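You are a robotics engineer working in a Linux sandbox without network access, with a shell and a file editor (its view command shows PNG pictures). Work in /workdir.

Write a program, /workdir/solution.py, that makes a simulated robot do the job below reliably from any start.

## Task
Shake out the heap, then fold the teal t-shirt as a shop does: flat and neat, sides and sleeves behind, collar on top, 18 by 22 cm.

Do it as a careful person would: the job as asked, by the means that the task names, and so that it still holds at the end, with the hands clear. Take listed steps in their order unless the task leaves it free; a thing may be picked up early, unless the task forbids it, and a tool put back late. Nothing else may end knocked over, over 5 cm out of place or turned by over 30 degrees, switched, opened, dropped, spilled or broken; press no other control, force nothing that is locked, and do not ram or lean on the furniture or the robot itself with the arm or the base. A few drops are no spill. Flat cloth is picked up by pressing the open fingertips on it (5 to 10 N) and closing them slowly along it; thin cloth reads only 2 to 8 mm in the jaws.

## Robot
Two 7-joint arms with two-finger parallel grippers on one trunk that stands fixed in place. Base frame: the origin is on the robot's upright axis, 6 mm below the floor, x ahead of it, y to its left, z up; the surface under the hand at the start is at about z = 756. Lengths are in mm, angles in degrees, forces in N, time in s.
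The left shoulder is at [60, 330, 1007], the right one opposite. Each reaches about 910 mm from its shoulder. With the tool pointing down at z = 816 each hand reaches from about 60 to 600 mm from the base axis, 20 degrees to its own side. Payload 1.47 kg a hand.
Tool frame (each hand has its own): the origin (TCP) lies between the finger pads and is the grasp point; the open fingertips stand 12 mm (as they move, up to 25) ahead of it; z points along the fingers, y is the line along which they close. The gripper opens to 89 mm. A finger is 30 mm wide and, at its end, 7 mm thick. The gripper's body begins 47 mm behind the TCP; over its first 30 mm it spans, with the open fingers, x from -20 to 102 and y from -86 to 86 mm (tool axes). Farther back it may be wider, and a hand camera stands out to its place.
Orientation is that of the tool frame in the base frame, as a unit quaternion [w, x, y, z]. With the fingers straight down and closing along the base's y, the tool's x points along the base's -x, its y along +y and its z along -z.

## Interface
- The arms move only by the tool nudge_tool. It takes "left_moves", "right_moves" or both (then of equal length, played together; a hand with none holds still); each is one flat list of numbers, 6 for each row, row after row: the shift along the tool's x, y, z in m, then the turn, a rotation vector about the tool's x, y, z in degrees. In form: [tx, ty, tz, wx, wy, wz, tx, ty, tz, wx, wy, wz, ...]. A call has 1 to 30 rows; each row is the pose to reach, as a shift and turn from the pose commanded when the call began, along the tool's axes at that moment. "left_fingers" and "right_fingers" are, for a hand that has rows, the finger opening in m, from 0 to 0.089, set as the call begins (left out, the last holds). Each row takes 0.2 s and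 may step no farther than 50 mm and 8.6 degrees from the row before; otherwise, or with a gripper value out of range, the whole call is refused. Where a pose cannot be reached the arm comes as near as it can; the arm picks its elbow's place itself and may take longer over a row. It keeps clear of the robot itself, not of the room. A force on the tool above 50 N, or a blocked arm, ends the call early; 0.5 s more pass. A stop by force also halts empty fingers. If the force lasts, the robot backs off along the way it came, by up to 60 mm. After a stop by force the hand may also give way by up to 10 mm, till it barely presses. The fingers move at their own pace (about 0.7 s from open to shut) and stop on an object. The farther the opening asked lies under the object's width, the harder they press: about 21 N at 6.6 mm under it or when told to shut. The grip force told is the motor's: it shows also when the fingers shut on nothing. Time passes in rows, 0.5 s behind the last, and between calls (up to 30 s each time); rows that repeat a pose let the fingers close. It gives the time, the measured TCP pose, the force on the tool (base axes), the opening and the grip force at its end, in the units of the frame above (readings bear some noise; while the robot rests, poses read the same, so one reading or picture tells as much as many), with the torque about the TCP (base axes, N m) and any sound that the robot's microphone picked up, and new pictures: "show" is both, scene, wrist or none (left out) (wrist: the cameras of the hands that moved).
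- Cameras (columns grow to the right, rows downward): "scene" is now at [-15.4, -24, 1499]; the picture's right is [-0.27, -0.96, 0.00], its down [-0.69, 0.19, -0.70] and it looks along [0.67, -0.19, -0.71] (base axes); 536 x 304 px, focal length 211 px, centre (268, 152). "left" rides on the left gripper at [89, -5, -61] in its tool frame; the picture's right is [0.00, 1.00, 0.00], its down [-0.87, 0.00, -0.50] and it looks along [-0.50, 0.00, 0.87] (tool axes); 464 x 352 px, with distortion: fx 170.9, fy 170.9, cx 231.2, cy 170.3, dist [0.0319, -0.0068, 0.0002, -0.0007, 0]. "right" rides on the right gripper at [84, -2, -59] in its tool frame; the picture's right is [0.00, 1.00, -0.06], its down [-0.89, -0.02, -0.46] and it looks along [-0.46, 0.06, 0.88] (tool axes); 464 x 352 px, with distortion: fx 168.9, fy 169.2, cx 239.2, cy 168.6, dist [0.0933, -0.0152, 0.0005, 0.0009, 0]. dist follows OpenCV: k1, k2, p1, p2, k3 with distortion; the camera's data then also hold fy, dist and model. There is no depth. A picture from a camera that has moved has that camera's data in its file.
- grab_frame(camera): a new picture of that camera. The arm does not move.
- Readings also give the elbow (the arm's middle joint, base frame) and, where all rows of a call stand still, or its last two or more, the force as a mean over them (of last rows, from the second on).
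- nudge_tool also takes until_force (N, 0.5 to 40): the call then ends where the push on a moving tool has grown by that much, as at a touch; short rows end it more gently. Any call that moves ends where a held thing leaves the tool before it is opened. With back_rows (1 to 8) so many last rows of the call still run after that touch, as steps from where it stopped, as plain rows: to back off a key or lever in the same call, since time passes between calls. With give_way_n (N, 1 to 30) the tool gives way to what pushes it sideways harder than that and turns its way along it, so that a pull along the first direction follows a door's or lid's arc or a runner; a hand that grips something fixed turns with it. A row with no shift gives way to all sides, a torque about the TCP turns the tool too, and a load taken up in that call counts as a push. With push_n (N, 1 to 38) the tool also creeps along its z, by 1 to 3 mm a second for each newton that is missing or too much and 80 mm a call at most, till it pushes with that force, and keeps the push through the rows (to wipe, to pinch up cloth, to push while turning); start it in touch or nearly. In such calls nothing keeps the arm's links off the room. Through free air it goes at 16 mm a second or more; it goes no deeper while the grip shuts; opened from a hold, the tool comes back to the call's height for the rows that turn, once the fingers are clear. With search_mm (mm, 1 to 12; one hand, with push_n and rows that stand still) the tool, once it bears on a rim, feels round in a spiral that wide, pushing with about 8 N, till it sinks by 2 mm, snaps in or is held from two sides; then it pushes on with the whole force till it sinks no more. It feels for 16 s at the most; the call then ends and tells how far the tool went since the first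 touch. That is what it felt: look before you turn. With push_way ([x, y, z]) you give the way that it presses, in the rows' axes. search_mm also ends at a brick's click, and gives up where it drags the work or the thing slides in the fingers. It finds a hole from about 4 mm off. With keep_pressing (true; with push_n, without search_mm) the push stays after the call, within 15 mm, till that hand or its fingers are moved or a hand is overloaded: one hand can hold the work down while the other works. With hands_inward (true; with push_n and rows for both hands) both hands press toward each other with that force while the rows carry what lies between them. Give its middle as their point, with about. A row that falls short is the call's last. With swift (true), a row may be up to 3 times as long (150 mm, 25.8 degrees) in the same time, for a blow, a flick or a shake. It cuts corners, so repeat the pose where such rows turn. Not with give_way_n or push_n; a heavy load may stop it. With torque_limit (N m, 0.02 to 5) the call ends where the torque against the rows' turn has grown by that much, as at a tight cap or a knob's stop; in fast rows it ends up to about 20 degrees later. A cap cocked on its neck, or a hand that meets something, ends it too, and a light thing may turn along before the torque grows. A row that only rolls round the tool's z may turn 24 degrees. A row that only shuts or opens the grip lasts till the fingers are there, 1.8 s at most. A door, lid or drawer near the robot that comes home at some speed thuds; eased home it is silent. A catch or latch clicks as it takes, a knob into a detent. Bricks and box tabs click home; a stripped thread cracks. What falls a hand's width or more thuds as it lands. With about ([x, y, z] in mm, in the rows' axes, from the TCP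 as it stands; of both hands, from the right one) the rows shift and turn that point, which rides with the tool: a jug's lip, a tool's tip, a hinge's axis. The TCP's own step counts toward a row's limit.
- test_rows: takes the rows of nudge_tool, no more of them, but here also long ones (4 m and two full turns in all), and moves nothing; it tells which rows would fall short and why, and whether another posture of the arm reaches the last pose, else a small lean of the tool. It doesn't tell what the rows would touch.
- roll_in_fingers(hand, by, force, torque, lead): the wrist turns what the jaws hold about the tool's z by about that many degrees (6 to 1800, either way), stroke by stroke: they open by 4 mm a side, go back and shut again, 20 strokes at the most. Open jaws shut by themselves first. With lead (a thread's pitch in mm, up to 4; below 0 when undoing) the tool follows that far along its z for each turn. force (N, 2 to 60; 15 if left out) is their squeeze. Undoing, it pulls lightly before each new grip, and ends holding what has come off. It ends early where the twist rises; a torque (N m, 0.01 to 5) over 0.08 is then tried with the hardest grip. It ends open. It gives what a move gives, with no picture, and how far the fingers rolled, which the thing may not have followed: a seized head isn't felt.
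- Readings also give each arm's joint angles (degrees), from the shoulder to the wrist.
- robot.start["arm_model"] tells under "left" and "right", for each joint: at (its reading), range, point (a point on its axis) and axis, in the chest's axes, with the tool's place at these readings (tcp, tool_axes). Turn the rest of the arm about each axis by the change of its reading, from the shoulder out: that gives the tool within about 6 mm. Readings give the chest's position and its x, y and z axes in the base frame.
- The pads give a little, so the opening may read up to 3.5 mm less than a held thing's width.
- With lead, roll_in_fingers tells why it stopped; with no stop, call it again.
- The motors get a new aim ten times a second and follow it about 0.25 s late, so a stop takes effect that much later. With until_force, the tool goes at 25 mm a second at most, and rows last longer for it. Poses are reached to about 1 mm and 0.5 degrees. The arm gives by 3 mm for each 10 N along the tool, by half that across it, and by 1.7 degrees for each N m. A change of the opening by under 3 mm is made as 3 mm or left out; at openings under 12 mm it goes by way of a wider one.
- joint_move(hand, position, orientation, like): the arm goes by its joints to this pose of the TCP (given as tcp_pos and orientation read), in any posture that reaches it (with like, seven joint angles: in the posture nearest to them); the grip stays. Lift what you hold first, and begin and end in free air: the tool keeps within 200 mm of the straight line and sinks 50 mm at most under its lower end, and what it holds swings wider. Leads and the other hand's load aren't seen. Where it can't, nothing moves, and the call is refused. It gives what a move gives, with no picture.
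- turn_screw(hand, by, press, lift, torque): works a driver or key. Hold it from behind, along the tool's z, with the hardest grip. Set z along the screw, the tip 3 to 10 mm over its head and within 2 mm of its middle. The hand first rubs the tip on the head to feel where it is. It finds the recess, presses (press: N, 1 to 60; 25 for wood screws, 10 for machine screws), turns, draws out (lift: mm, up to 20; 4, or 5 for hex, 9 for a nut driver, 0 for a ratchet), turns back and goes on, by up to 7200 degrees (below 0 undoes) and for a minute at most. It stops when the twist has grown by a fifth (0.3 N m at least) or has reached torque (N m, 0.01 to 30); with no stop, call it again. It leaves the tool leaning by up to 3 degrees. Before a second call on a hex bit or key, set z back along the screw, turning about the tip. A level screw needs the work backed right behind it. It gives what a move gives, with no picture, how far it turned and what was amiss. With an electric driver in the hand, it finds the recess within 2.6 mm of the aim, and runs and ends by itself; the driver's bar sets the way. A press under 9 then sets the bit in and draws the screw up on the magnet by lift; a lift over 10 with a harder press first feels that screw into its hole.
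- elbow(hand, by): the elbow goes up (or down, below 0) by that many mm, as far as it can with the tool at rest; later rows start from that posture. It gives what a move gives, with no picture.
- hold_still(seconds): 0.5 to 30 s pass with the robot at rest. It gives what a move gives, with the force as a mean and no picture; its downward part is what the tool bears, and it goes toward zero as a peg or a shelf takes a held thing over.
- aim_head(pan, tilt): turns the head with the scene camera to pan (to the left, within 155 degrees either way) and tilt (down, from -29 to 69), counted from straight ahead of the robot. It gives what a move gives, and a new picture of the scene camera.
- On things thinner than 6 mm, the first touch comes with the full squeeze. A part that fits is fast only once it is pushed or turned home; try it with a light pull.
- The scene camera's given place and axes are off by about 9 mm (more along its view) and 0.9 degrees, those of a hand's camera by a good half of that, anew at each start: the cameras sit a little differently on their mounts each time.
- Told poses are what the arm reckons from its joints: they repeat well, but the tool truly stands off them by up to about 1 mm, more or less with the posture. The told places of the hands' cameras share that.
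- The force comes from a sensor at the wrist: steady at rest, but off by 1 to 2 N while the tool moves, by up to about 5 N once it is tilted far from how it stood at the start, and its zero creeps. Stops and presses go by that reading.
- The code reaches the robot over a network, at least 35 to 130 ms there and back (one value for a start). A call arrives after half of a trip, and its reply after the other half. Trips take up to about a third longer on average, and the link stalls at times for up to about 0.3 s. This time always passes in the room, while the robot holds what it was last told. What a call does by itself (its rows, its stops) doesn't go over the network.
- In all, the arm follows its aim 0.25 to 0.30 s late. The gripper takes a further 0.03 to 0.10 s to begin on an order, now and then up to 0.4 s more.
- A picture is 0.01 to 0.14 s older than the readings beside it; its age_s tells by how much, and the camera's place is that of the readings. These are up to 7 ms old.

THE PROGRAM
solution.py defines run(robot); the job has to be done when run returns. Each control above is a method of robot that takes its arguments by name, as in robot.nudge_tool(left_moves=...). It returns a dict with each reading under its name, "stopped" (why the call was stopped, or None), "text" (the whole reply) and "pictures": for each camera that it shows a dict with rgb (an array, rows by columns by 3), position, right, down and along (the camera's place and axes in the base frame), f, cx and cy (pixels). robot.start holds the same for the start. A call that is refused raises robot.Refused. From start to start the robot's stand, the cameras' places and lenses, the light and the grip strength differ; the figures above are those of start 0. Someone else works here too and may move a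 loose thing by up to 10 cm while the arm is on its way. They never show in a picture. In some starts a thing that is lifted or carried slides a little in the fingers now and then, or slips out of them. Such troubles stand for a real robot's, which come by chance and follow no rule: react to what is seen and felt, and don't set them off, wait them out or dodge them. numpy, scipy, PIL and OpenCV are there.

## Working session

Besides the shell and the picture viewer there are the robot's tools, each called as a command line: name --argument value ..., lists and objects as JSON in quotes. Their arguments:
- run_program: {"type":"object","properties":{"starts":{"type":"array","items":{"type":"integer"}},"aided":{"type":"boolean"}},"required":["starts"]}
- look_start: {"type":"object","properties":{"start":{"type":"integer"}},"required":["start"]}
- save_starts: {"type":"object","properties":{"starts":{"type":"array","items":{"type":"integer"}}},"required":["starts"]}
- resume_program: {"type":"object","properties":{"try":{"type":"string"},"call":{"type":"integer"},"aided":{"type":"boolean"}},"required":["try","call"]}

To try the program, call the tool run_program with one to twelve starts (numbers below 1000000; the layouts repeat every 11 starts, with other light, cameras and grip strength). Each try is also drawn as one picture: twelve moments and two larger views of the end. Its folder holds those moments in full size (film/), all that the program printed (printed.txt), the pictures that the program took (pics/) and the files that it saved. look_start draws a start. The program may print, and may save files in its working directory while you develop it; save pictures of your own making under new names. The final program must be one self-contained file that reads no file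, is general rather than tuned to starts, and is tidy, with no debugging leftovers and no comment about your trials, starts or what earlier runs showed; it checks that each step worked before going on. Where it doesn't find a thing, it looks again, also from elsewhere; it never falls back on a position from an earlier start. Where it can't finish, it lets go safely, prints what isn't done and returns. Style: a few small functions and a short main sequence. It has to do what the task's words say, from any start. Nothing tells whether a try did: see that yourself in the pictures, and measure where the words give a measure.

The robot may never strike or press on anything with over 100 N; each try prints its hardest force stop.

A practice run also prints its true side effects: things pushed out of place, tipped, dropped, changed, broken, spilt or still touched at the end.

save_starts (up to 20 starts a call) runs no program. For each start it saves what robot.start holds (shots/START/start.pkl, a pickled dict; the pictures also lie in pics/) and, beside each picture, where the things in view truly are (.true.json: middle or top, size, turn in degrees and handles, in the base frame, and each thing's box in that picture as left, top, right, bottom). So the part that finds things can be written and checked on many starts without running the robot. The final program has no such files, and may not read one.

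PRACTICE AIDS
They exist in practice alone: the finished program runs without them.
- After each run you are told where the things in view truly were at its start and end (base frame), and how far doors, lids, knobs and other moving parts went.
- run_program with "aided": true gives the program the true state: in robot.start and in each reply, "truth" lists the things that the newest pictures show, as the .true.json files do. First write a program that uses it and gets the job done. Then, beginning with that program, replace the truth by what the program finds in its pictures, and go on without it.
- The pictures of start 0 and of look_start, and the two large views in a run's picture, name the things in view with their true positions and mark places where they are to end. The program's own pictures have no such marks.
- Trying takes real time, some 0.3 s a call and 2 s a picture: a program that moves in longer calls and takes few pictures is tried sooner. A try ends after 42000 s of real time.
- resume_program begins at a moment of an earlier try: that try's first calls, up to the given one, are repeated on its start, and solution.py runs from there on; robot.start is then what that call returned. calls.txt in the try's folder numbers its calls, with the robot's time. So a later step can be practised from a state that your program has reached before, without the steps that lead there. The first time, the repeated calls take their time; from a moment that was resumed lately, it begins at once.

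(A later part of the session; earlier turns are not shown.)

```bash
cd /workdir && cat src/2_vision.py src/3_shape.py
```

```text
# ---------------------------------------------------------------- pictures

CELL = 2.0
ORIGIN = np.array([120.0, -560.0])
GRID = ORIGIN + CELL * np.stack(np.mgrid[:470, :560], -1)


def at_height(xy, z):
    return np.concatenate([xy, np.full_like(xy[..., :1], z)], -1)


class View:
    """A picture with its camera; for a hand's camera also the fingers that hide a part of it."""

    def __init__(self, picture, hand=None, tcp=None, tool=None, width=OPEN):
        self.picture, self.hand, self.tcp, self.tool, self.width = picture, hand, tcp, tool, width

    def camera(self, mount):
        """The camera's place and axes, corrected by a shift and turn of its mount."""
        axes = np.column_stack([self.picture[k] for k in ("right", "down", "along")])
        turn = Rotation.from_rotvec(mount[3:], degrees=True).as_matrix()
        return self.picture["position"] + axes @ mount[:3], axes @ turn

    def sample(self, points, mount):
        """The colours at a grid of points, and which of them are in sight."""
        pic = self.picture
        eye, axes = self.camera(mount)
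        rays = (points - eye) @ axes
        x, y = (rays[..., k] / np.maximum(rays[..., 2], 1.0) for k in (0, 1))
        k1, k2, p1, p2, k3 = pic["dist"] if pic.get("dist") is not None else np.zeros(5)
        r2 = np.minimum(x * x + y * y, 3.0)
        gain = 1 + k1 * r2 + k2 * r2 ** 2 + k3 * r2 ** 3
        u = pic["cx"] + pic["f"] * (x * gain + 2 * p1 * x * y + p2 * (r2 + 2 * x * x))
        v = pic["cy"] + pic.get("fy", pic["f"]) * (y * gain + p1 * (r2 + 2 * y * y) + 2 * p2 * x * y)
        rows, columns = pic["rgb"].shape[:2]
        seen = (r2 < 3) & (u > 1) & (u < columns - 2) & (v > 1) & (v < rows - 2)
        if self.hand:
            start, way = (eye - self.tcp) @ self.tool, (points - eye) @ self.tool
            cross = start + way * (20 - start[2]) / np.maximum(way[..., 2:], 1.0)
            seen &= (cross[..., 0] > 24) | (np.abs(cross[..., 1]) < self.width / 2 - 10)
        rgb = cv2.remap(pic["rgb"].astype(np.float32), u.astype(np.float32), v.astype(np.float32), cv2.INTER_LINEAR)
        return rgb, seen

    def drift(self, xy, z, mount):
        """How a point of the table's picture moves for each mm and degree by which the mount is changed."""
        eye, axes = self.camera(mount)
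        ray, columns = (np.r_[xy, z] - eye) @ axes, []
        for change in np.eye(6):
            eye, axes = self.camera(mount + 0.1 * change)
            way = axes @ ray
            columns.append((eye[:2] + way[:2] * (z - eye[2]) / way[2] - xy) / 0.1)
        return np.column_stack(columns)


def tealness(rgb):
    cool = (rgb[..., 1] + rgb[..., 2]) / 2
    return (cool - rgb[..., 0]) / (cool + rgb[..., 0] + 20)


def bright_patches(rgb):
    """Where a picture is much brighter than the teal cloth in it, in every colour."""
    teal = tealness(rgb) > 0.15
    if not teal.any():
        return teal
    return (tealness(rgb) < 0.1) & (rgb > np.minimum(np.median(rgb[teal], axis=0) * [1.6, 1.05, 1.05], 215)).all(-1)


def biggest(mask):
    labels, count = ndimage.label(mask)
    return labels == 1 + np.argmax(np.bincount(labels.ravel())[1:]) if count else mask


class Table:
    """The free part of the table's top: a rectangle found as the stretch of one colour ahead of the robot."""

    def __init__(self, views):
        self.z = ROUGH_TABLE_Z
        colours, weights = 0.0, 1e-6
        for view in views:
            rgb, seen = view.sample(at_height(GRID, self.z), np.zeros(6))
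            seen &= ~ndimage.binary_dilation(tealness(rgb) > 0.12, iterations=6)
            logs = np.log(rgb + 10)
            logs -= np.median(logs[seen & (np.linalg.norm(GRID - [500, 0], axis=-1) < 220)], axis=0)
            colours, weights = colours + logs * seen[..., None], weights + seen[..., None]
        colours = colours / weights
        brightness = colours.mean(-1)
        strange = np.minimum(np.abs(brightness) / 0.8 + np.abs(colours[..., 0] - colours[..., 2]) / 0.3, 1.5)
        found = [self.edges(strange, angle) for angle in np.arange(-15.0, 15.1, 1.0)]
        _, self.angle, self.near, self.far, self.right, self.left = max(found)

    @staticmethod
    def edges(strange, angle):
        along, across = np.arange(130.0, 1050.0, CELL), np.arange(-540.0, 540.0, CELL)
        cells = (turned(np.stack(np.meshgrid(along, across, indexing="ij"), -1), angle) - ORIGIN) / CELL
        image = ndimage.map_coordinates(strange, np.moveaxis(cells, -1, 0), order=1, mode="nearest")
        ahead = ndimage.gaussian_filter1d(image[:, np.abs(across) < 230].mean(1), 2, order=1)
        beside = ndimage.gaussian_filter1d(image[np.abs(along - 560) < 220].mean(0), 2, order=1)
        steps = [(-ahead * (along < 450), along), (ahead * (along > 650), along),
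                 (-beside * (across < -150), across), (beside * (across > 150), across)]
        return (sum(step.max() for step, _ in steps), angle, *(at[np.argmax(step)] for step, at in steps))

    def margin(self, xy):
        """How far inside the free top these points lie."""
        along, across = np.moveaxis(turned(np.asarray(xy, float), -self.angle), -1, 0)
        return np.minimum.reduce([along - self.near, self.far - along, across - self.right, self.left - across])

    def spot(self, depth, aside=0.0):
        """The point this far in from the near edge, and this far to the left of the middle."""
        return turned(np.array([self.near + depth, (self.left + self.right) / 2 + aside]), self.angle)

    def ahead(self, depth, aside=0.0):
        """The point this far in from the near edge, and this far to the left of the robot's own middle."""
        return np.array([self.near / toward(self.angle)[0] + depth, aside])


def grain_shifts(first, second, half=22, reach=12):
    """Matches patches of wood grain between two pictures of the table: place, shift and its weight."""
    for i, j in itertools.product(range(40, GRID.shape[0] - 40, 30), range(40, GRID.shape[1] - 40, 30)):
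        patch, area = (image[i - r:i + r, j - r:j + r] for image, r in ((first, half), (second, half + reach)))
        if np.isnan(patch).any() or np.isnan(area).any():
            continue
        score = cv2.matchTemplate(area, patch, cv2.TM_CCOEFF_NORMED)
        a, b = np.unravel_index(np.argmax(score), score.shape)
        if score[a, b] < 0.4 or min(a, b) == 0 or max(a, b) == 2 * reach:
            continue
        s = score[a - 1:a + 2, b - 1:b + 2].astype(float)
        twist = (s[0, 2] + s[2, 0] - s[0, 0] - s[2, 2]) / 4
        bend = np.array([[2 * s[1, 1] - s[0, 1] - s[2, 1], twist], [twist, 2 * s[1, 1] - s[1, 0] - s[1, 2]]])
        if np.linalg.eigvalsh(bend)[0] > 0.002:
            fine = np.linalg.solve(bend, [(s[2, 1] - s[0, 1]) / 2, (s[1, 2] - s[1, 0]) / 2])
            yield GRID[i, j], CELL * (np.array([a, b]) - reach + fine), np.linalg.cholesky(bend).T


def fit_mounts(views, table):
    """The corrections to both hand cameras under which their pictures of the table agree."""
    mounts, spread = np.zeros((2, 6)), np.tile([5, 5, 5, 0.5, 0.5, 0.5], 2)
    for _ in range(2):
        grains, rows, wanted = [], [], []
        for view in views:
            rgb, seen = view.sample(at_height(GRID, table.z), mounts[HANDS.index(view.hand)])
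            seen &= (table.margin(GRID) > 15) & ~ndimage.binary_dilation(tealness(rgb) > 0.05, iterations=15)
            logs = np.log(rgb.mean(-1) + 10)
            grain = cv2.GaussianBlur(logs, (0, 0), 0.8) - cv2.GaussianBlur(logs, (0, 0), 5)
            grains.append(np.where(seen, grain, np.nan).astype(np.float32))
        for a, b in itertools.combinations(range(len(views)), 2):
            for xy, shift, weight in grain_shifts(grains[a], grains[b]):
                row = np.zeros((2, 2, 6))
                for view, sign in ((views[a], 1), (views[b], -1)):
                    k = HANDS.index(view.hand)
                    row[:, k] += sign * view.drift(xy, table.z, mounts[k])
                rows += list(weight @ row.reshape(2, 12))
                wanted += list(weight @ shift)
        if len(rows) < 60:
            break
        rows, wanted, change = np.array(rows), np.array(wanted), np.zeros(12)
        for tolerance in (4, 2, 1, 0.5, 0.3, 0.2, 0.2):
            trust = 3 / np.hypot(1, (rows @ change - wanted) / tolerance)
            change = np.linalg.lstsq(np.vstack([rows * trust[:, None], np.diag(1 / spread)]),
                                     np.r_[wanted * trust, -mounts.ravel() / spread], rcond=None)[0]
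        mounts += change.reshape(2, 6)
        print("cal", len(rows), np.median(np.abs(wanted)).round(3), np.median(np.abs(rows @ change - wanted)).round(3), mounts.round(1).tolist())  # DEV
    return dict(zip(HANDS, mounts))


# ---------------------------------------------------------------- the shirt's outline
# Pattern coordinates in mm: along the shirt from its middle toward the collar, and across it.

HALF_OUTLINE = np.array([[201, 0], [204, 30], [214, 53], [204, 63], [168, 137], [95, 249], [15, 197],
                         [30, 157], [-218, 157], [-218, 0]], float)
SLEEVE_TIP, HEM_CORNER = HALF_OUTLINE[[5, 8]]
OUTLINE = np.vstack([HALF_OUTLINE, HALF_OUTLINE[-2:0:-1] * [1, -1]])


def resample(loop, count):
    loop = np.vstack([loop, loop[:1]])
    run = np.r_[0, np.cumsum(np.linalg.norm(np.diff(loop, axis=0), axis=1))]
    at = np.linspace(0, run[-1], count, endpoint=False)
    return np.column_stack([np.interp(at, run, loop[:, k]) for k in (0, 1)])


class Region:
    """A mask on a grid of CELL mm that tells how far points lie outside it (below 0: inside)."""

    def __init__(self, mask, origin=ORIGIN):
        self.mask, self.origin = mask, np.asarray(origin, float)
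        self.points = self.origin + CELL * np.argwhere(mask)
        out, inside = ndimage.distance_transform_edt(~mask), ndimage.distance_transform_edt(mask)
        self.field = CELL * np.where(mask, 0.5 - inside, out - 0.5)

    def outside(self, points):
        cells = np.moveaxis((np.asarray(points) - self.origin) / CELL, -1, 0)
        return ndimage.map_coordinates(self.field, cells.reshape(2, -1), order=1, mode="nearest").reshape(cells.shape[1:])

    def tip(self, near, way, radius=45.0):
        """The point near this one that sticks out farthest in this direction."""
        around = self.points[np.linalg.norm(self.points - near, axis=1) < radius]
        if not len(around):
            raise Failed("the cloth isn't where it was expected")
        return around[np.argsort(around @ way)[-5:]].mean(0)

    def reach(self, start, way, lane=30.0):
        """How far the cloth goes on from this point in this direction, as a mean over a lane."""
        along, across = turned(self.points - start, -bearing(way)).T
        share = np.clip(along / CELL + 0.5, 0, 1) * np.clip((lane / 2 - np.abs(across)) / CELL + 0.5, 0, 1)
        return share.sum() * CELL ** 2 / lane

    def corner(self, point, radius=45.0):
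        """The direction in which the cloth points at this spot of its rim, and how sharply (0: straight, 1: a spike)."""
        around = self.points[np.linalg.norm(self.points - point, axis=1) < radius]
        return unit(point - around.mean(0)), 1 - 2 * len(around) * CELL ** 2 / (np.pi * radius ** 2)

    def rim(self, count):
        loops, _ = cv2.findContours(self.mask.astype(np.uint8), cv2.RETR_EXTERNAL, cv2.CHAIN_APPROX_NONE)
        return resample(self.origin + CELL * max(loops, key=len)[:, 0, ::-1], count)


def pattern_region():
    mask = np.zeros((400, 400), np.uint8)
    cv2.fillPoly(mask, [np.round((OUTLINE[:, ::-1] + 399) / CELL * 16).astype(np.int32)], 1, shift=4)
    return Region(mask > 0, (-400, -400))


PATTERN = pattern_region()
PATTERN_RIM = resample(OUTLINE, 120)
NO_CREASE = 1000.0
CREASE_TAKES = 12.0


class Lie:
    """How the shirt lies: its middle, the collar's bearing, its size, and one crease in the pattern."""

    def __init__(self, x, y, axis, size=1.0, crease_at=NO_CREASE, crease_way=0.0):
        self.middle, self.axis, self.size = np.array([x, y]), axis, size
        self.crease_at, self.normal = crease_at, toward(crease_way)

    def beyond(self, points):
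        return points @ self.normal - self.crease_at

    def mirrored(self, points):
        return points - (2 * self.beyond(points) - CREASE_TAKES)[..., None] * self.normal

    def folded(self, points):
        return np.where(self.beyond(points)[..., None] > 0, self.mirrored(points), points)

    def on_table(self, points):
        return self.middle + self.size * turned(self.folded(np.asarray(points, float)), self.axis)

    def in_pattern(self, points):
        return turned(points - self.middle, -self.axis) / self.size

    def outside(self, points):
        layers = np.minimum(PATTERN.outside(points), PATTERN.outside(self.mirrored(points)))
        return np.maximum(layers, self.beyond(points))

    def misfit(self, cloth, rim):
        return np.r_[self.outside(self.in_pattern(rim)), np.maximum(cloth.outside(self.on_table(PATTERN_RIM)), 0)]

    def locate(self, cloth, point):
        """Where this point of the pattern lies, going by the edge beside it; None if it's covered or astray."""
        if abs(self.beyond(point)) < 25 or PATTERN.outside(self.mirrored(point)) < 12:
            return None
        beside = np.linalg.norm(PATTERN_RIM - point, axis=1) < 50
        edge = self.on_table(PATTERN_RIM[beside & (self.beyond(PATTERN_RIM) * np.sign(self.beyond(point)) > 25)])
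        fit = optimize.least_squares(lambda shift: np.r_[cloth.outside(edge + shift), 0.3 * shift], [1.0, 1.0])
        print("  locate", point, fit.x.round(), np.abs(fit.fun).mean().round(1))  # DEV
        if np.linalg.norm(fit.x) > 35 or np.abs(fit.fun).mean() > 7:
            return None
        return self.on_table(point) + fit.x


def near_sleeve(points):
    return (np.abs(points[:, 1]) > 135) & (points[:, 0] > -45)


def refined(cloth, guess, sleeves=1.0):
    """The lie near this guess that fits the cloth's outline best, with this weight on the sleeves."""
    rim = cloth.rim(120)
    weights = np.where(near_sleeve(np.vstack([Lie(*guess).in_pattern(rim), PATTERN_RIM])), sleeves, 1.0)
    bounds = np.array([[-np.inf] * 6, [np.inf] * 6])
    bounds[:, 3] = 0.9, 1.1
    fit = optimize.least_squares(lambda p: np.r_[weights * Lie(*p).misfit(cloth, rim), 300 * (p[3] - 1)], guess,
                                 bounds=bounds, loss="soft_l1", f_scale=3, max_nfev=20, x_scale=[5, 5, 1, 0.02, 5, 1])
    lie = Lie(*fit.x)
    lie.values, lie.error, lie.worst = fit.x, np.abs(fit.fun).sum() / len(rim), np.abs(fit.fun[:-1]).max()
    return lie


def fit_lie(cloth, creases):
    """The lie that fits the cloth's outline best, given some (place, way) that a crease may have."""
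    axes, centre, guesses = np.arange(0.0, 360.0, 10.0), cloth.points.mean(0), []
    spun = turned(cloth.rim(40)[None] - centre, -axes[:, None])
    grid = np.stack(np.mgrid[-400:400:16.0, -400:400:16.0], -1).reshape(-1, 2)
    for crease in creases:
        lie = Lie(0, 0, 0, 1, *crease)
        middle = grid[lie.outside(grid) < 0].mean(0)
        errors = np.minimum(np.abs(lie.outside(spun + middle)), 40).mean(1)
        guesses += [(errors[k], [*(centre - turned(middle, axes[k])), axes[k], 1.0, *crease])
                    for k in np.argsort(errors)[:4]]
    return min((refined(cloth, guess) for _, guess in sorted(guesses)[:20]), key=lambda lie: lie.error)


FLAT = [(NO_CREASE, 0.0)]
ONE_CREASE = [(at, way) for at in range(0, 200, 25) for way in range(0, 360, 10)]
```

```bash
cd /workdir && cat src/4_bench.py src/5_spread.py
```

```text
# ---------------------------------------------------------------- looking and gripping at the table

class Bench:
    """The arms at the table: measures the table and the cameras, then finds and grips the cloth."""

    def __init__(self, robot):
        self.arms = arms = Arms(robot)
        self.mounts = {camera: np.zeros(6) for camera in (*HANDS, None)}
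        views = [arms.as_view(hand, robot.start["pictures"][hand]) for hand in HANDS]
        arms.move({hand: place(hand, [450, 210 * SIDE[hand]], 980, -90 * SIDE[hand]) for hand in HANDS})
        views += [arms.view(hand) for hand in HANDS]
        arms.move(self.lookouts([500, 0], ROUGH_TABLE_Z))
        views += [arms.view(hand) for hand in HANDS]
        self.table = Table(views)
        self.table.z = self.feel_height(self.cloth_in(views[-2:]))
        self.mounts.update(fit_mounts(views, self.table))
        arms.call("aim_head", pan=0, tilt=50)

    @staticmethod
    def lookouts(xy, table_z):
        return {hand: place(hand, [xy[0] - 30, xy[1] + 150 * SIDE[hand]], table_z + 410, 0, (22, 0)) for hand in HANDS}

    def feel_height(self, cloth):
        spots = {hand: self.table.spot(200, 220 * SIDE[hand]) for hand in HANDS}
        hand = max(HANDS, key=lambda h: cloth.outside(spots[h]) if cloth else 0)
        self.arms.move({hand: place(hand, spots[hand], ROUGH_TABLE_Z + 50)})
        self.arms.move({hand: place(hand, spots[hand], ROUGH_TABLE_Z - 25)}, step=45, until_force=3)
        if not self.arms.state["stopped"]:
            raise Failed("the table wasn't felt")
        return self.arms.position(hand)[2] - tip_depth(OPEN)

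    def cloth_in(self, views, height=4.0):
        """The part of the table that all these views show as cloth, or None."""
        cloth, teal, white, known = (np.full(GRID.shape[:2], value) for value in (True, False, False, False))
        top = self.table.margin(GRID)
        for view in views:
            rgb, seen = view.sample(at_height(GRID, self.table.z + height), self.mounts[view.hand])
            surely = seen & (tealness(rgb) > 0.14) & (top > -40)
            fringe = ndimage.binary_dilation(surely, iterations=2) & (tealness(rgb) > 0.04)
            printed = bright_patches(rgb) & seen & (top > 0) & ndimage.binary_closing(surely | ~seen, iterations=25)
            cloth &= ndimage.binary_fill_holes(ndimage.binary_closing(fringe | printed, iterations=2)) | ~seen
            teal, white, known = teal | surely, white | printed, known | seen
        mask = biggest(ndimage.binary_opening(cloth & known, iterations=1))
        if (mask & teal).sum() * CELL ** 2 < 1500:
            return None
        region = Region(mask)
        region.whole = known[ndimage.binary_dilation(mask, iterations=3)].all()
        region.print_area = (white & (region.field < -6)).sum() * CELL ** 2
        return region

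    def way_up(self):
        """Stations that take the hands up from the table, and then each to its own side."""
        height = {hand: max(self.table.z + 170, self.arms.position(hand)[2]) for hand in HANDS}
        lifted = apart({hand: self.arms.raised(hand, height[hand] - self.arms.position(hand)[2]) for hand in HANDS})
        return lifted, {hand: place(hand, [x, SIDE[hand] * max(SIDE[hand] * y, 200)], z, heading)
                        for hand, (x, y, z, heading, _, _) in lifted.items()}

    def look_down(self, xy):
        """Lifts the empty hands to either side of this point, and gives their views."""
        arms = self.arms
        with suppress(Failed):
            arms.move(*self.way_up(), self.lookouts(xy, self.table.z), fingers=dict.fromkeys(HANDS, OPEN))
        views = [arms.view(hand) for hand in HANDS]
        for hand in filter(arms.tangled, HANDS):
            arms.untangle(hand)
        return views

    def survey(self, about=None, tag="survey"):
        """Finds the cloth from above, looking from further places till it is wholly seen."""
        views, table = [], self.table
        for xy in (table.ahead(270) if about is None else about, table.spot(400, -120), table.spot(400, 120),
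                   table.spot(170, 120), table.spot(170, -120)):
            views += self.look_down(xy)
            cloth = self.cloth_in(views)
            if cloth and cloth.whole:
                break
        keep(self, tag, views)  # DEV
        if not cloth:
            raise Failed("the shirt isn't to be seen on the table")
        return cloth

    def touching(self, hand, xy, heading, width):
        """The pose in which the opened fingertips just about touch cloth on the table."""
        pose = place(hand, xy, self.table.z + 25, heading)
        pose[2] = self.table.z + tip_depth(width, np.linalg.norm(pose[4:])) + 3
        return pose

    def pinch(self, hand, pose, width, *first):
        """Sets the open fingertips down at this pose, and shuts them while they press on the table."""
        above = [place(hand, pose, pose[2] + up, pose[3]) for up in (130, 35)]
        self.arms.move(*first, {hand: above[0]}, {hand: above[1]}, {hand: pose}, fingers={hand: width})
        say(self, "over")  # DEV
        self.arms.grip({hand: 0}, push_n=6)
        say(self, "pinched")  # DEV
        self.arms.check_hold(hand)

    def pinch_two(self, grips, width, targets=(), gap=40.0):
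        """Pinches at two (point, closing direction); the hand that is in the other's way goes first and leans aside."""
        plans = []
        for order in itertools.permutations(range(2)):
            options = [[self.touching(hand, grips[k][0], heading, width) for heading in jaw_headings(hand, *grips[k])]
                       for hand, k in zip(HANDS, order)]
            for pair in itertools.product(*options):
                poses = dict(zip(HANDS, pair))
                cost = awkwardness(poses)
                if len(targets):
                    cost += awkwardness(apart({hand: place(hand, targets[k], poses[hand][2], poses[hand][3])
                                               for hand, k in zip(HANDS, order)}, gap=gap), gap)
                for first in HANDS:
                    aside = apart(poses, free=[first], gap=gap)
                    plans.append((cost + awkwardness(aside, gap), first, order, poses, aside[first]))
        _, first, order, poses, aside = min(plans, key=lambda plan: plan[0])
        print("plan", round(_), first, order, aside.round())  # DEV
        aside[2] = max(aside[2], self.table.z + lowest(aside, 0) + 3)
        self.pinch(first, poses[first], width, {OTHER[first]: parked(OTHER[first])})
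        self.pinch(OTHER[first], poses[OTHER[first]], width, {first: aside})
        return dict(zip(HANDS, order))

    def let_go(self, *hands, width=40.0):
        """Opens the hands and draws them back along their fingers."""
        arms = self.arms
        arms.grip(dict.fromkeys(hands, width))
        arms.move({hand: arms.pose(hand) - np.r_[arms.tool(hand).apply([0, 0, 45]), 0, 0, 0] for hand in hands})


def awkwardness(poses, gap=-np.inf):
    """A cost for two poses: leaning hands, twisted wrists, long reaches, and arms nearer each other than the gap."""
    cost = 10 * max(0, gap - clearance(poses))
    for hand, pose in poses.items():
        twist = abs(pose[3] - azimuth(hand, pose))
        reach = np.linalg.norm(pose[:2] - SHOULDER[hand][:2])
        cost += np.linalg.norm(pose[4:]) + twist / 20 + 10 * max(0, twist - 160) + reach / 20
    return cost


def jaw_headings(hand, xy, closing):
    """The headings within the wrist's range at which the fingers close along this direction, the easiest first."""
    out = azimuth(hand, xy)
    turns = sorted(wrap(bearing(closing) + np.array([90, -90]) - out), key=abs)
    return [out + turn for turn in turns if abs(turn) < 155]


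# ---------------------------------------------------------------- shaking out and spreading

MIRROR = np.array([1.0, -1.0])
DIAGONAL = np.linalg.norm(SLEEVE_TIP - HEM_CORNER * MIRROR)
SHOULDER_GRIPS = np.array([[130, 174], [141, 157], [153, 138], [171, 100]], float)


def best_corner(cloth, merit):
    """The spot of the cloth's rim that has most merit, sharp corners counting extra."""
    rim = cloth.rim(200)
    return rim[np.argmax(merit(rim) + 80 * np.array([cloth.corner(point)[1] for point in rim]))]


def pinch_corner(bench, hand, rough, merit, meanwhile=None):
    """Looks closely from above a corner that is roughly known, and pinches its very tip."""
    arms, z = bench.arms, bench.table.z
    heading = azimuth(hand, rough)
    arms.move(meanwhile or {}, {hand: place(hand, rough - 50 * toward(heading), z + 230, heading)}, fingers={hand: OPEN})
    view = arms.view(hand)
    keep(bench, "close", [view])  # DEV
    cloth = bench.cloth_in([view], 6)
    if not cloth or cloth.outside(rough) > 50:
        raise Failed("the corner isn't where it was seen")
    tip = best_corner(cloth, lambda rim: merit(rim) - 5 * np.maximum(np.linalg.norm(rim - rough, axis=1) - 45, 0))
    way, _ = cloth.corner(tip)
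    spot = tip - 15 * way
    if bench.table.margin(spot) < 25:
        raise Failed("the corner is too near the table's edge")
    bench.pinch(hand, bench.touching(hand, spot, jaw_headings(hand, spot, turned(way, 90))[0], 50), 50)


def pick_up(bench, cloth):
    """Takes the cloth by a sharp corner that is easy to reach; tells with which hand."""
    centre = cloth.points.mean(0)

    def merit(rim):
        reach = np.min([np.linalg.norm(rim - SHOULDER[hand][:2], axis=1) for hand in HANDS], axis=0)
        return (0.2 * np.linalg.norm(rim - centre, axis=1) - np.maximum(reach - 680, 0)
                - 3 * np.maximum(60 - bench.table.margin(rim), 0))

    rough = best_corner(cloth, merit)
    hand = "left" if rough[1] > 0 else "right"
    pinch_corner(bench, hand, rough, merit, {OTHER[hand]: parked(OTHER[hand])})
    return hand


def shake_and_lay(bench, hand):
    """Lets the cloth hang from one hand, shakes it, and draws it out lengthwise across the table."""
    arms, table, side, other = bench.arms, bench.table, SIDE[hand], OTHER[hand]
    top = place(hand, table.spot(290, -40 * side), table.z + 630)
    top = leaned_out(hand, top, 65 - np.linalg.norm(top[4:]))
    arms.move({h: arms.raised(h, max(0, table.z + 200 - arms.position(h)[2])) for h in HANDS}, {other: parked(other), hand: top})
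    low = top - [0, 0, 125, 0, 0, 0]
    arms.move(*[{hand: pose} for pose in (low, top, top, low, top, top)], step=140)
    arms.check_hold(hand)
    arms.move({hand: place(hand, table.spot(290, -190 * side), table.z + 550)},
              {hand: place(hand, table.spot(250, 300 * side), table.z + 50, -side * 60)}, step=90)
    say(bench, "laid")  # DEV
    arms.check_hold(hand)


def find_tail(bench, hand):
    """The end of the laid cloth that lies farthest from the hand which holds it, and the merit that chose it."""
    held = bench.arms.position(hand)[:2]
    view = bench.arms.view("scene")
    keep(bench, "laid", [view])  # DEV
    cloth = bench.cloth_in([view], 8)
    if not cloth:
        raise Failed("the laid cloth isn't to be seen")

    def merit(rim):
        return np.linalg.norm(rim - held, axis=1)

    return best_corner(cloth, merit), merit


def between_hands(bench, span, headings):
    """Gives a function for poses in which both hands hold an edge of this length across the table."""
    def station(depth, height):
        poses = {}
        for hand in HANDS:
            poses[hand] = place(hand, bench.table.ahead(depth, SIDE[hand] * span / 2), bench.table.z + height, headings[hand])
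            poses[hand][2] = max(poses[hand][2], bench.table.z + lowest(poses[hand], 40) + 8)
        return apart(poses)
    return station


def hang_between(bench, drop, slack=90.0):
    """Lifts the cloth with both hands and draws it taut between them."""
    arms = bench.arms
    line = (arms.position("left") - arms.position("right"))[:2]
    turn = wrap(90 - bearing(line))
    headings = {hand: np.clip(arms.pose(hand)[3] + turn, -120 - 15 * SIDE[hand], 120 - 15 * SIDE[hand]) for hand in HANDS}
    span = np.linalg.norm(line)
    arms.move(apart({hand: arms.raised(hand, 150) for hand in HANDS}),
              between_hands(bench, span - 25, headings)(290, drop + 60))
    arms.move(between_hands(bench, span + slack, headings)(290, drop + 60), step=45, until_force=2.5)
    arms.check_hold(*HANDS)
    span = np.linalg.norm(arms.position("left") - arms.position("right"))
    say(bench, "taut %d" % span)  # DEV
    return span, between_hands(bench, span - 8, headings)


def lay_down(bench, station, drop, start, end):
    """Sweeps the hanging cloth down onto the table, from one distance to its near edge to another."""
    bench.arms.move(station(start, drop + 45), station(end - np.sign(end - start) * 30, 70), station(end, 0), step=90)
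    say(bench, "down")  # DEV
    bench.arms.check_hold(*HANDS)


def lay_diagonal(bench, station):
    """Lays the shirt down doubled along its diagonal, and once more the other way if its print shows."""
    lay_down(bench, station, 330, 470, 110)
    view = bench.arms.view("scene")
    keep(bench, "diag", [view])  # DEV
    cloth = bench.cloth_in([view], 8)
    print("diag print", cloth and cloth.print_area)  # DEV
    if cloth and cloth.print_area > 1500:
        bench.arms.move(station(90, 300), station(50, 375), step=90)
        lay_down(bench, station, 330, 50, 410)
    bench.let_go(*HANDS)


def shake_out(bench, cloth):
    """Passes the cloth from hand to hand by its lowest corner till its diagonal is held; lays it down so."""
    arms, hand = bench.arms, pick_up(bench, cloth)
    for turn in range(5):
        shake_and_lay(bench, hand)
        tail, merit = find_tail(bench, hand)
        if merit(tail[None])[0] < 0.75 * DIAGONAL:
            bench.let_go(hand)
            arms.move({hand: arms.raised(hand, 110)})
            pinch_corner(bench, OTHER[hand], tail, merit, {hand: parked(hand)})
        else:
            pinch_corner(bench, OTHER[hand], tail, merit)
            span, station = hang_between(bench, 330)
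            if span > 0.89 * DIAGONAL or turn >= 3:
                return lay_diagonal(bench, station)
            bench.let_go(hand)
        hand = OTHER[hand]
    raise Failed("the shirt doesn't hang open")


def free_shoulders(lie, cloth):
    """The points of the pattern at which both shoulders can be gripped, with their spots; None if one is covered."""
    found = []
    for mirror in (1, MIRROR):
        spots = ((point, lie.locate(cloth, point)) for point in SHOULDER_GRIPS * mirror)
        found.append(next(((point, spot) for point, spot in spots if spot is not None), None))
    return found if all(found) else None


def spread_by_shoulders(bench, lie, shoulders):
    """Lifts the shirt by its shoulders, shakes it, and draws it out on the table collar first."""
    points, spots = map(np.array, zip(*shoulders))
    ways = [unit(lie.on_table(point + [0.85, 0.53 * np.sign(point[1])]) - lie.on_table(point)) for point in points]
    bench.pinch_two(list(zip(spots, ways)), 40)
    drop = points[:, 0].mean() - HEM_CORNER[0]
    _, station = hang_between(bench, drop, slack=30)
    low, high = station(290, drop + 30), station(290, drop + 130)
    bench.arms.move(high, high, low, high, high, low, high, high, step=140)
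    if ways[0][0] + ways[1][0] < 0:
        lay_down(bench, station, drop, 540, 490 - drop)
    else:
        lay_down(bench, station, drop, 20, 65 + drop)
    bench.let_go(*HANDS)


def body_is_flat(lie, cloth):
    """Whether the outline is that of the pattern, sleeves aside, and in the pattern's proportions."""
    def slenderness(points):
        return np.sum(np.abs(points[:, 1]) < 120) / max(1, np.sum(np.abs(points[:, 0] + 110) < 45))

    print("  slender", round(slenderness(lie.in_pattern(cloth.points)) / slenderness(PATTERN.points), 3))  # DEV
    return (lie.error < 3.5 and lie.worst < 16
            and abs(slenderness(lie.in_pattern(cloth.points)) / slenderness(PATTERN.points) - 1) < 0.03)


def sleeve_fault(lie, cloth):
    return cloth.outside(lie.on_table(PATTERN_RIM[near_sleeve(PATTERN_RIM)])).max()


def spread(bench):
    """Brings the shirt to lie flat on its face, and tells how it lies."""
    tries_by_shoulders = 0
    for _ in range(10):
        cloth = bench.survey()
        flat = refined(cloth, fit_lie(cloth, FLAT).values, sleeves=0)
        face_down = cloth.print_area < 800
        lie = flat if body_is_flat(flat, cloth) else fit_lie(cloth, ONE_CREASE)
        print("fit", *["%.1f %.1f size %.3f axis %.0f crease %.0f %.0f |" % (l.error, l.worst, l.size, l.axis, l.crease_at, bearing(l.normal)) for l in (flat, lie)], "print", cloth.print_area, "sleeve", round(sleeve_fault(flat, cloth)))  # DEV
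        if lie is flat and face_down and sleeve_fault(flat, cloth) < (20, 20, 35)[tries_by_shoulders]:
            return flat, cloth
        if bench.arms.state['clock'] > VARIANT["limit"]: break  # DEV
        shoulders = face_down and tries_by_shoulders < 2 and lie.error < 10 and free_shoulders(lie, cloth)
        if shoulders:
            spread_by_shoulders(bench, lie, shoulders)
            tries_by_shoulders += 1
        else:
            shake_out(bench, cloth)
            tries_by_shoulders = 0
    raise Failed("the shirt could not be spread flat")


def put_down(bench):
    """Lowers whatever is still held to the table, and lets go."""
    arms, table = bench.arms, bench.table
    holding = [hand for hand in HANDS if 0.8 < arms.width(hand) < 30]
    with suppress(Failed):
        if len(holding) == 1 and arms.position(holding[0])[2] > table.z + 120:
            hand = holding[0]
            arms.move({OTHER[hand]: parked(OTHER[hand])}, {hand: place(hand, table.spot(280), arms.position(hand)[2])},
                      {hand: place(hand, table.spot(250, 150 * SIDE[hand]), table.z + 80)})
        elif len(holding) == 2:
            arms.move(apart({hand: place(hand, arms.position(hand), table.z + 80, arms.pose(hand)[3]) for hand in HANDS}))
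    with suppress(Failed):
        bench.let_go(*HANDS)
```

```bash
cd /workdir && cat src/6_fold.py; cat dev/build.sh dev/variant.py dev/ed.py; ls dev
```

```text
# ---------------------------------------------------------------- folding

WIDTH, LENGTH = 180.0, 220.0
STRIP = 172.0
STATIONS = np.array([-190.0, -100.0, 0.0, 90.0, 155.0])


def fold_over(bench, grips, targets, rest_height, arc, gap, wipe, roll=0):
    """Pinches two points, carries them in an arc to their targets and lets go."""
    arms, z = bench.arms, bench.table.z
    which = bench.pinch_two(grips, 36, targets, gap)
    start = {hand: arms.pose(hand) for hand in HANDS}

    def station(part, onward=0.0, height=rest_height):
        poses = {}
        for hand in HANDS:
            way = targets[which[hand]] - start[hand][:2]
            xy = start[hand][:2] + part * way + onward * unit(way)
            poses[hand] = place(hand, xy, z + 60, start[hand][3], -roll * which[hand] * part * unit(way))
            rise = part * height + 2 * arc * part * (1 - part) * np.linalg.norm(way)
            poses[hand][2] = z + lowest(poses[hand], 35) + 3 + rise
        return apart(poses, gap=gap)

    arms.move(*map(station, (0.06, 0.2, 0.38, 0.58, 0.78, 0.93, 1.0)), step=90)
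    say(bench, "folded")  # DEV
    keep(bench, "placed", [arms.view("left")])  # DEV
    arms.check_hold(*HANDS)
    if wipe:
        arms.grip(dict.fromkeys(HANDS, wipe[0]))
        arms.move(station(1, wipe[1], wipe[2]), station(1, wipe[1] + 10, wipe[2] + 40), step=30)
    else:
        bench.let_go(*HANDS, width=35)


def edge(lie, cloth, side):
    """How far one edge lies from the shirt's middle line, at each of the stations along it."""
    return np.array([cloth.reach(lie.middle + at * toward(lie.axis), side * toward(lie.axis + 90)) for at in STATIONS])


def fold_side(bench, lie, cloth, side, creases):
    """Folds one side and its sleeve onto the back, with the crease this far from the middle at hem and sleeve."""
    along, out = toward(lie.axis), side * toward(lie.axis + 90)
    corners = ((HEM_CORNER, (-1, 1), (18, -10), VARIANT["hem_takes"]), (SLEEVE_TIP, (0.2, 1), (-3, -14), VARIANT["sleeve_takes"]))
    grips, targets = [], []
    for (corner, sticks_out, inset, unrolls), crease in zip(corners, creases):
        expected = lie.middle + lie.size * corner @ [along, out]
        tip = cloth.tip(expected, unit(np.dot(sticks_out, [along, out])))
        grips.append((tip + np.dot(inset, [along, out]), out))
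        spot = grips[-1][0] + VARIANT["blend"] * (expected - tip)
        targets.append(spot + (2 * (crease - (spot - lie.middle) @ out) + unrolls) * out)
        print("  tip off %.0f %.0f aim %.0f" % ((tip - expected) @ along, (tip - expected) @ out, crease))  # DEV
    fold_over(bench, grips, targets, 14, 0.7, 60, VARIANT["side_wipe"], VARIANT["roll"])


def fold_sides(bench, lie, cloth):
    """Folds both sides onto the back; gives the strip that results."""
    fold_side(bench, lie, cloth, 1, (STRIP / 2, STRIP / 2))
    cloth = bench.survey(lie.middle, "side1")
    lie = refined(cloth, [*lie.middle, lie.axis, lie.size, STRIP / 2, 90], sleeves=0)
    first = edge(lie, cloth, 1)
    print("EDGE1 %.1f" % lie.error, first.round())  # DEV
    if lie.error > 5 or np.abs(first - STRIP / 2).max() > VARIANT["lax"] + 18:
        raise Failed("the first side isn't folded straight")
    second = np.clip(STRIP - first, STRIP / 2 - 10, STRIP / 2 + 10)
    fold_side(bench, lie, cloth, -1, (second[:2].mean(), second[2:].mean()))
    cloth = bench.survey(lie.middle, "side2")
    widths = edge(lie, cloth, 1) + edge(lie, cloth, -1)
    print("EDGE2", edge(lie, cloth, -1).round(), "W", widths.round())  # DEV
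    if np.abs(widths - STRIP).max() > VARIANT["lax"] + 20:
        raise Failed("the second side isn't folded straight")
    return lie, cloth


def fold_in_half(bench, lie, cloth):
    """Turns the collar's end of the strip over onto the hem's end."""
    left, right = edge(lie, cloth, 1), edge(lie, cloth, -1)
    slope, offset = np.polyfit(STATIONS, (left - right) / 2, 1)
    middle = lie.middle + offset * toward(lie.axis + 90)
    along = toward(lie.axis + np.degrees(slope))
    hem = middle - cloth.reach(middle, -along, 140) * along
    grips, targets = [], []
    for side in (1, -1):
        aside = side * max((left[-1] + right[-1]) / 2 - 20, 65) * turned(along, 90)
        top = cloth.reach(middle + aside, along)
        grips.append((middle + aside + (top - VARIANT["top_inset"]) * along, along))
        below_collar = cloth.reach(middle, along, 120) - top + VARIANT["top_inset"]
        targets.append(hem + aside + (below_collar + VARIANT["half_takes"]) * along)
    print("half", hem.round(), np.round([g[0] for g in grips]).tolist(), np.round(targets).tolist())  # DEV
    fold_over(bench, grips, targets, VARIANT["half_rest"], VARIANT["half_arc"], 18, VARIANT["half_wipe"])
    return hem + LENGTH / 2 * along, along


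def measure(cloth, along):
    """The length and width of the smallest rectangle round the cloth, and the share of it that the cloth fills."""
    _, sides, angle = cv2.minAreaRect(cloth.points.astype(np.float32))
    length, width = sides if abs(wrap(angle - bearing(along), 180)) < 45 else sides[::-1]
    return length, width, len(cloth.points) * CELL ** 2 / (length * width)


def attempt(bench):
    middle, along = fold_in_half(bench, *fold_sides(bench, *spread(bench)))
    cloth = bench.survey(middle, "half")
    length, width, fill = measure(cloth, along)
    print("END %.0f x %.0f fill %.2f print %.0f" % (length, width, fill, cloth.print_area))  # DEV


def run(robot):
    bench = Bench(robot)
    choose_variant(bench)  # DEV
    for _ in range(5):
        try:
            return attempt(bench)
        except Failed as trouble:
            print("Trying again:", trouble)
            put_down(bench)
        if bench.arms.state['clock'] > VARIANT["limit"]: break  # DEV
#!/bin/bash
cd /workdir
if [ "$1" = final ]; then cat src/*.py | grep -v '# DEV$' > solution.py
else cat src/*.py dev/hooks.py dev/variant.py $@ > solution.py; fi

VARIANT = {}
def choose_variant(bench):
    x = bench.arms.robot.start["left_tcp_pos"][0]
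    starts = [362.2,432.0,397.6,416.5,369.3,409.7,399.1,347.7,375.7,438.8,411.8,446.4]
    n = int(np.argmin(np.abs(np.array(starts) - x)))
    VARIANT.update(limit=120, lax=25, hem_takes=22, sleeve_takes=36, half_takes=-5, blend=0.5)
    VARIANT.update([dict(side_wipe=None, roll=25), dict(side_wipe=(30, 50, 10), roll=0), dict(side_wipe=(30, 50, 10), roll=20)][n // 4])
    VARIANT.update(half_arc=[0.55, 0.8][n // 6])
    VARIANT.update([dict(top_inset=12, half_rest=22, half_wipe=(45, 85, 8)), dict(top_inset=3, half_rest=22, half_wipe=(45, 85, 8)),
                    dict(top_inset=3, half_rest=40, half_wipe=None), dict(top_inset=12, half_rest=30, half_wipe=(22, 85, 15)),
                    dict(top_inset=7, half_rest=26, half_wipe=(35, 85, 12)), dict(top_inset=7, half_rest=75, half_wipe=None)][n % 6])
    print("VARIANT", n, VARIANT)
def sub(f,a,b,n=1):
    f='/workdir/'+f; s=open(f).read(); assert s.count(a)>=1,(f,a); open(f,'w').write(s.replace(a,b,n))
def between(f,a,b,new):
    f='/workdir/'+f; s=open(f).read(); i=s.index(a); j=s.index(b,i) if b else len(s); open(f,'w').write(s[:i]+new+s[j:])
base.py
build.sh
cam.py
e1.py
e2.py
e3.py
e4.py
ed.py
edges.sh
h.py
hooks.py
m.png
m2.png
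mock.py
mont.py
old
sum.py
t_cal.py
t_fit.py
t_tpl.py
v.py
variant.py
view.py
z.py
```

```bash
cd /workdir && cat dev/hooks.py dev/mock.py dev/z.py dev/sum.py dev/edges.sh; ls runs/011_start0 | head -30; cat runs/011_start0/printed.txt | tail -5
```

```text
import pickle, time
_LOG = open("log.txt", "w", buffering=1); _T0 = time.time(); _N = [0]
def print(*a):
    _LOG.write(" ".join(str(x) for x in a) + "\n")
def say(bench, tag):
    a = bench.arms; s = a.state
    print(f"{tag:9s} t {s['clock']} r {time.time()-_T0:.0f}", *[f"| {h[0]} {a.pose(h).round().astype(int).tolist()} w {s[h+'_width']} F {s[h+'_wrist_force']}" for h in HANDS])
def keep(bench, tag, views):
    _N[0] += 1
    s = {k: v for k, v in bench.arms.state.items() if k != "pictures"}
    print(f"KEEP {_N[0]:02d}_{tag} t {s['clock']}", [(t["lies_open"], t["top_z"]) for t in s.get("truth") or [] if "lies_open" in t])
    pickle.dump(dict(views=[v.__dict__ for v in views], mounts=bench.mounts, table=bench.table.__dict__, state=s), open(f"k{_N[0]:02d}_{tag}.pkl", "wb"))
def note_call(a):
    if a.state.get("stopped") and "as much as was asked" not in a.state["stopped"]:
        print("STOPPED", a.state["clock"], a.state["stopped"])
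    for line in a.state["text"].split("\n"):
        if line and ":" not in line[:24] and "joints allow" not in line and "as much as was asked" not in line:
            print("   >>", a.state["clock"], line[:220])
def note_path(a, paths):
    n = max(map(len, paths.values()))
    c = [clearance({h: paths[h][i] if h in paths else a.pose(h) for h in HANDS}) for i in range(n)]
    if min(c) < 10:
        i = int(np.argmin(c)); print("TIGHT", a.state["clock"], round(min(c)), i, n, [(paths[h][i] if h in paths else a.pose(h)).round().tolist() for h in HANDS])
def note_end(a, paths, options):
    for h in paths:
        e = a.pose(h) - paths[h][-1]
        if "until_force" not in options and (np.linalg.norm(e[:3]) > 9 or np.linalg.norm(e[3:]) > 4):
            print("SHORT", a.state["clock"], h, e.round(), paths[h][-1].round(), a.state[h + "_joint angles"])
"""Kinematic dry run: scripted cloth shapes rendered into the cameras."""
import sys, os, pickle, copy, numpy as np, cv2
from scipy.spatial.transform import Rotation as Ro
os.makedirs('/tmp/mock',exist_ok=True); os.chdir('/tmp/mock')
G={}; exec(open('/workdir/solution.py').read(),G)
start=int(sys.argv[1]); face=int(sys.argv[2])
class Robot:
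    class Refused(Exception): pass
    def __init__(s):
        s.start=pickle.load(open(f'/workdir/shots/{start}/start.pkl','rb')); s.st=copy.deepcopy(s.start); s.shape=None; s.white=None
        s.mount={}
        for h in G['HANDS']:
            p=s.start['pictures'][h]; R=s.R(h).as_matrix(); s.mount[h]={k:R.T@(p[k]-(np.array(s.st[h+'_tcp_pos']) if k=='position' else 0)) for k in ('position','right','down','along')}
    def R(s,h): return Ro.from_quat(np.roll(s.st[h+'_orientation'],-1))
    def nudge_tool(s,**k):
        s.st=dict(s.st); s.st['stopped']=None; s.st['text']=''; n=0
        for h in G['HANDS']:
            if h+'_moves' not in k: assert h+'_fingers' not in k; continue
            rows=np.array(k[h+'_moves']).reshape(-1,6); assert 1<=len(rows)<=30 and n in (0,len(rows)); n=len(rows); m=3 if k.get('swift') else 1
            prev=np.zeros(6)
            for r in rows:
                assert np.linalg.norm(r[:3]-prev[:3])<=0.05*m,r-prev
                assert np.degrees((Ro.from_rotvec(prev[3:],degrees=True).inv()*Ro.from_rotvec(r[3:],degrees=True)).magnitude())<=8.6*m,(r,prev)
                prev=r
            R=s.R(h); p=np.array(s.st[h+'_tcp_pos']); d=R.apply(r[:3]*1000)
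            if k.get('until_force'):
                s.st['stopped']='as much as was asked'; d=d*0.3
                if d[2]<-5: d[2]=768-p[2]
            old=G['bearing'](G['leaning'](-lean(R)).apply(R.apply([1,0,0])))-G['azimuth'](h,p)
            j=list(s.st[h+'_joint angles'])
            for r in rows:
                R2=R*Ro.from_rotvec(r[3:],degrees=True); new=G['bearing'](G['leaning'](-lean(R2)).apply(R2.apply([1,0,0])))-G['azimuth'](h,p+R.apply(r[:3]*1000))
                j[6]+=G['SIDE'][h]*G['wrap'](new-old); old=new
                if abs(j[6])>160: print('J7',h,j[6],s.st['clock'])
            s.st[h+'_joint angles']=j
            s.st[h+'_tcp_pos']=list(p+d); s.st[h+'_orientation']=list(np.roll(R2.as_quat(),1))
            if h+'_fingers' in k: s.st[h+'_width']=max(k[h+'_fingers']*1000,4)
        s.st['clock']=round(s.st['clock']+0.6+0.2*n+(1.7 if k.get('push_n') else 0),1)
        return s.st
    def joint_move(s,**k): print('JOINT MOVE',k['hand']); return s.st
    def aim_head(s,**k): return s.st
    def hold_still(s,**k): return s.st
    def grab_frame(s,camera):
        p=dict(s.start['pictures'][camera]); p['dist']=None
        if camera!='scene':
            R=s.R(camera).as_matrix()
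            for k,v in s.mount[camera].items(): p[k]=R@v+(np.array(s.st[camera+'_tcp_pos']) if k=='position' else 0)
        H,W=p['rgb'].shape[:2]; v,u=np.mgrid[:H,:W]
        d=p['along']+((u-p['cx'])/p['f'])[...,None]*p['right']+((v-p['cy'])/p.get('fy',p['f']))[...,None]*p['down']
        xy=(p['position']+d*((758-p['position'][2])/np.minimum(d[...,2:],-1e-3)))[...,:2]
        im=np.full((H,W,3),(60,55,50),np.uint8); im[(np.abs(xy[...,1])<400)&(np.abs(xy[...,0]-580)<350)]=(170,130,90)
        im[s.shape(xy)]=(70,140,145)
        if s.white is not None: im[s.white(xy)]=(220,220,220)
        p['rgb']=im; return dict(s.st,pictures={camera:p})
def lean(R):
    z=R.apply([0,0,1]); return np.degrees(np.arccos(np.clip(-z[2],-1,1)))*G['unit'](z[:2])
r=Robot()
blob=lambda c,a,b:(lambda xy:np.abs(xy[...,0]-c[0])/a+np.abs(xy[...,1]-c[1])/b<1)
def lie(*p):
    l=G['Lie'](*p); return lambda xy:l.outside(l.in_pattern(xy))<0
r.shape=blob((600,-220),110,100)
def after(name,fn):
    f=G[name]
    def g(*a,**k):
        out=f(*a,**k); fn(*a); return out
    G[name]=g
cnt=dict(lay=0,down=0,fold=0); ax=180 if face else 0; tw=G['toward'](ax); tn=G['toward'](ax+90)
def laid(b,h,*a):
    cnt['lay']+=1; p=b.arms.position(h); L=300 if cnt['lay']==1 else 500; r.shape=blob((p[0],p[1]-G['SIDE'][h]*L/2),90,L/2)
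def down(*a):
    cnt['down']+=1; r.shape=(lie(560,-20,218,1,66,138) if face else lie(420,-20,-38,1,66,222)) if cnt['down']==1 else lie(510,0,ax,1)
def folded(*a):
    cnt['fold']+=1
    strip=lambda lo,hi:(lambda xy:(np.abs((xy-[510,0])@tn)<90)&((xy-[510,0])@tw>lo)&((xy-[510,0])@tw<hi))
    r.shape=[lie(510,0,ax,1,90,90),strip(-215,210),strip(-215,5)][min(cnt['fold'],3)-1]
    if cnt['fold']==3: r.white=blob(np.array([510,0])-tw*90,50,50)
after('shake_and_lay',laid); after('lay_down',down); after('fold_over',folded)
G['run'](r)
print(open('log.txt').read())
"""usage: z.py COLS scale halfx halfy globs -> tiles centred on the cloth"""
import sys; sys.path.insert(0,'/workdir/dev')
from v import *
cols,s,hx,hy=int(sys.argv[1]),*map(float,sys.argv[2:5]); T=[]
for f in files(sys.argv[5:]):
    b=load(f); r=b.cloth_in(b.views); c=(r.points.min(0)+r.points.max(0))/2 if r else np.array([500,0])
    T.append(tile(f,box=(c[0]-hx,c[0]+hx-1e-3,c[1]-hy,c[1]+hy-1e-3),s=s))
mont(T,cols,'/workdir/dev/m.png')
import sys,re,glob
run=sys.argv[1]; sel=sys.argv[2:]
for d in sorted(glob.glob(f'/workdir/runs/{run}_start*'),key=lambda d:int(d.split('start')[1])):
    n=d.split('start')[1]
    if sel and n not in sel: continue
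    out=[]
    for l in open(d+'/log.txt'):
        w=l.split()
        if not w: continue
        if w[0]=='KEEP':
            if not re.search('close|hanging|placed|diag',w[1]):
                o=re.search(r'\[\((\S+),',l); out.append(f"{w[1].replace('_survey','')}@{float(w[3]):.0f}({o.group(1) if o else ''})")
        elif w[0]=='pinched': pass
        elif w[0]=='taut': out.append('T'+w[1])
        elif w[0]=='down': out.append('D')
        elif w[0]=='folded': out.append('FOLD')
        elif w[0] in('Trying','Not'): out.append('!'+l.strip().split(':',1)[1].strip()[:48]+'!')
        elif w[0] in('TIGHT','SHORT','STOPPED'): out.append(w[0][:2]+':'+w[2][:1 if w[0]=='SHORT' else 14])
        elif w[0] in('END','UNTANGLE'): out.append(l.strip() if w[0]=='END' else 'U')
        elif w[0]=='end': out.append('END '+re.sub(r'np.float64|array','',l[4:].strip())[:70])
    print(n+':',' '.join(o for i,o in enumerate(out) if i==0 or o not in out[max(0,i-2):i] or o[0]!='S')[:600])
#!/bin/bash
for d in $(ls -d /workdir/runs/$1_start* | sort -V); do echo -n "${d##*start}: "; grep -E "^(EDGE|KEEP.*(side|half))" $d/log.txt | sed 's/KEEP.*, \([0-9]*\).0)\]/\1/; s/EDGE2.*W/W/; s/EDGE1/E/; s/\. / /g; s/\.\]/]/g' | tr '\n' ';' | sed 's/  */ /g'; echo; done
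calls.txt
film
film.png
k01_survey.pkl
k02_close.pkl
k03_laid.pkl
k04_close.pkl
k05_laid.pkl
k06_close.pkl
k07_diag.pkl
k08_survey.pkl
k09_survey.pkl
k10_placed.pkl
k11_side1.pkl
k12_placed.pkl
k13_side2.pkl
k14_placed.pkl
k15_half.pkl
log.txt
pics
printed.txt
solution.py
```

```bash
cd /workdir && cat dev/h.py; python dev/z.py 8 1.25 235 125 '011_start*/k*side2.pkl' '011_start*/k*_half.pkl'
```

```text
"""usage: h.py COLS globs -> stereo height maps (0..60 mm) beside the picture"""
import sys; sys.path.insert(0,'/workdir/dev')
from v import *
def heights(b,box,s):
    X,Y=np.meshgrid(np.arange(box[1],box[0],-s),np.arange(box[3],box[2],-s),indexing='ij'); hs=np.arange(0,72,2.0); S=[]
    for h in hs:
        P=at_height(np.stack([X,Y],-1),b.table.z+h); g=[]
        for v in b.views:
            rgb,seen=v.sample(P,b.mounts[v.hand]); l=np.log(rgb.mean(-1)+10); d=cv2.GaussianBlur(l,(0,0),0.7)-cv2.GaussianBlur(l,(0,0),3)
            g.append(seen*d/np.sqrt(cv2.GaussianBlur(d*d,(0,0),4)+1e-6))
        S.append(cv2.GaussianBlur(sum(p*q for p,q in itertools.combinations(g,2)),(0,0),6))
    return hs[np.argmax(S,0)],np.stack([X,Y],-1)
if __name__=='__main__':
    T=[]
    for f in files(sys.argv[2:]):
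        b=load(f); r=b.cloth_in(b.views); c=(r.points.min(0)+r.points.max(0))/2; box=(c[0]-150,c[0]+150-1e-3,c[1]-130,c[1]+130-1e-3)
        H,XY=heights(b,box,1.25); H[r.outside(XY)>0]=0
        im=cv2.applyColorMap(np.clip(H*255/60,0,255).astype(np.uint8),cv2.COLORMAP_JET)
        if b.truth: cv2.putText(im,'top %d'%(b.truth['top_z']-b.table.z),(3,14),0,0.5,(255,255,255))
        T+=[tile(f,box=box,s=1.25),im]
    mont(T,int(sys.argv[1]),'/workdir/dev/m.png')
```

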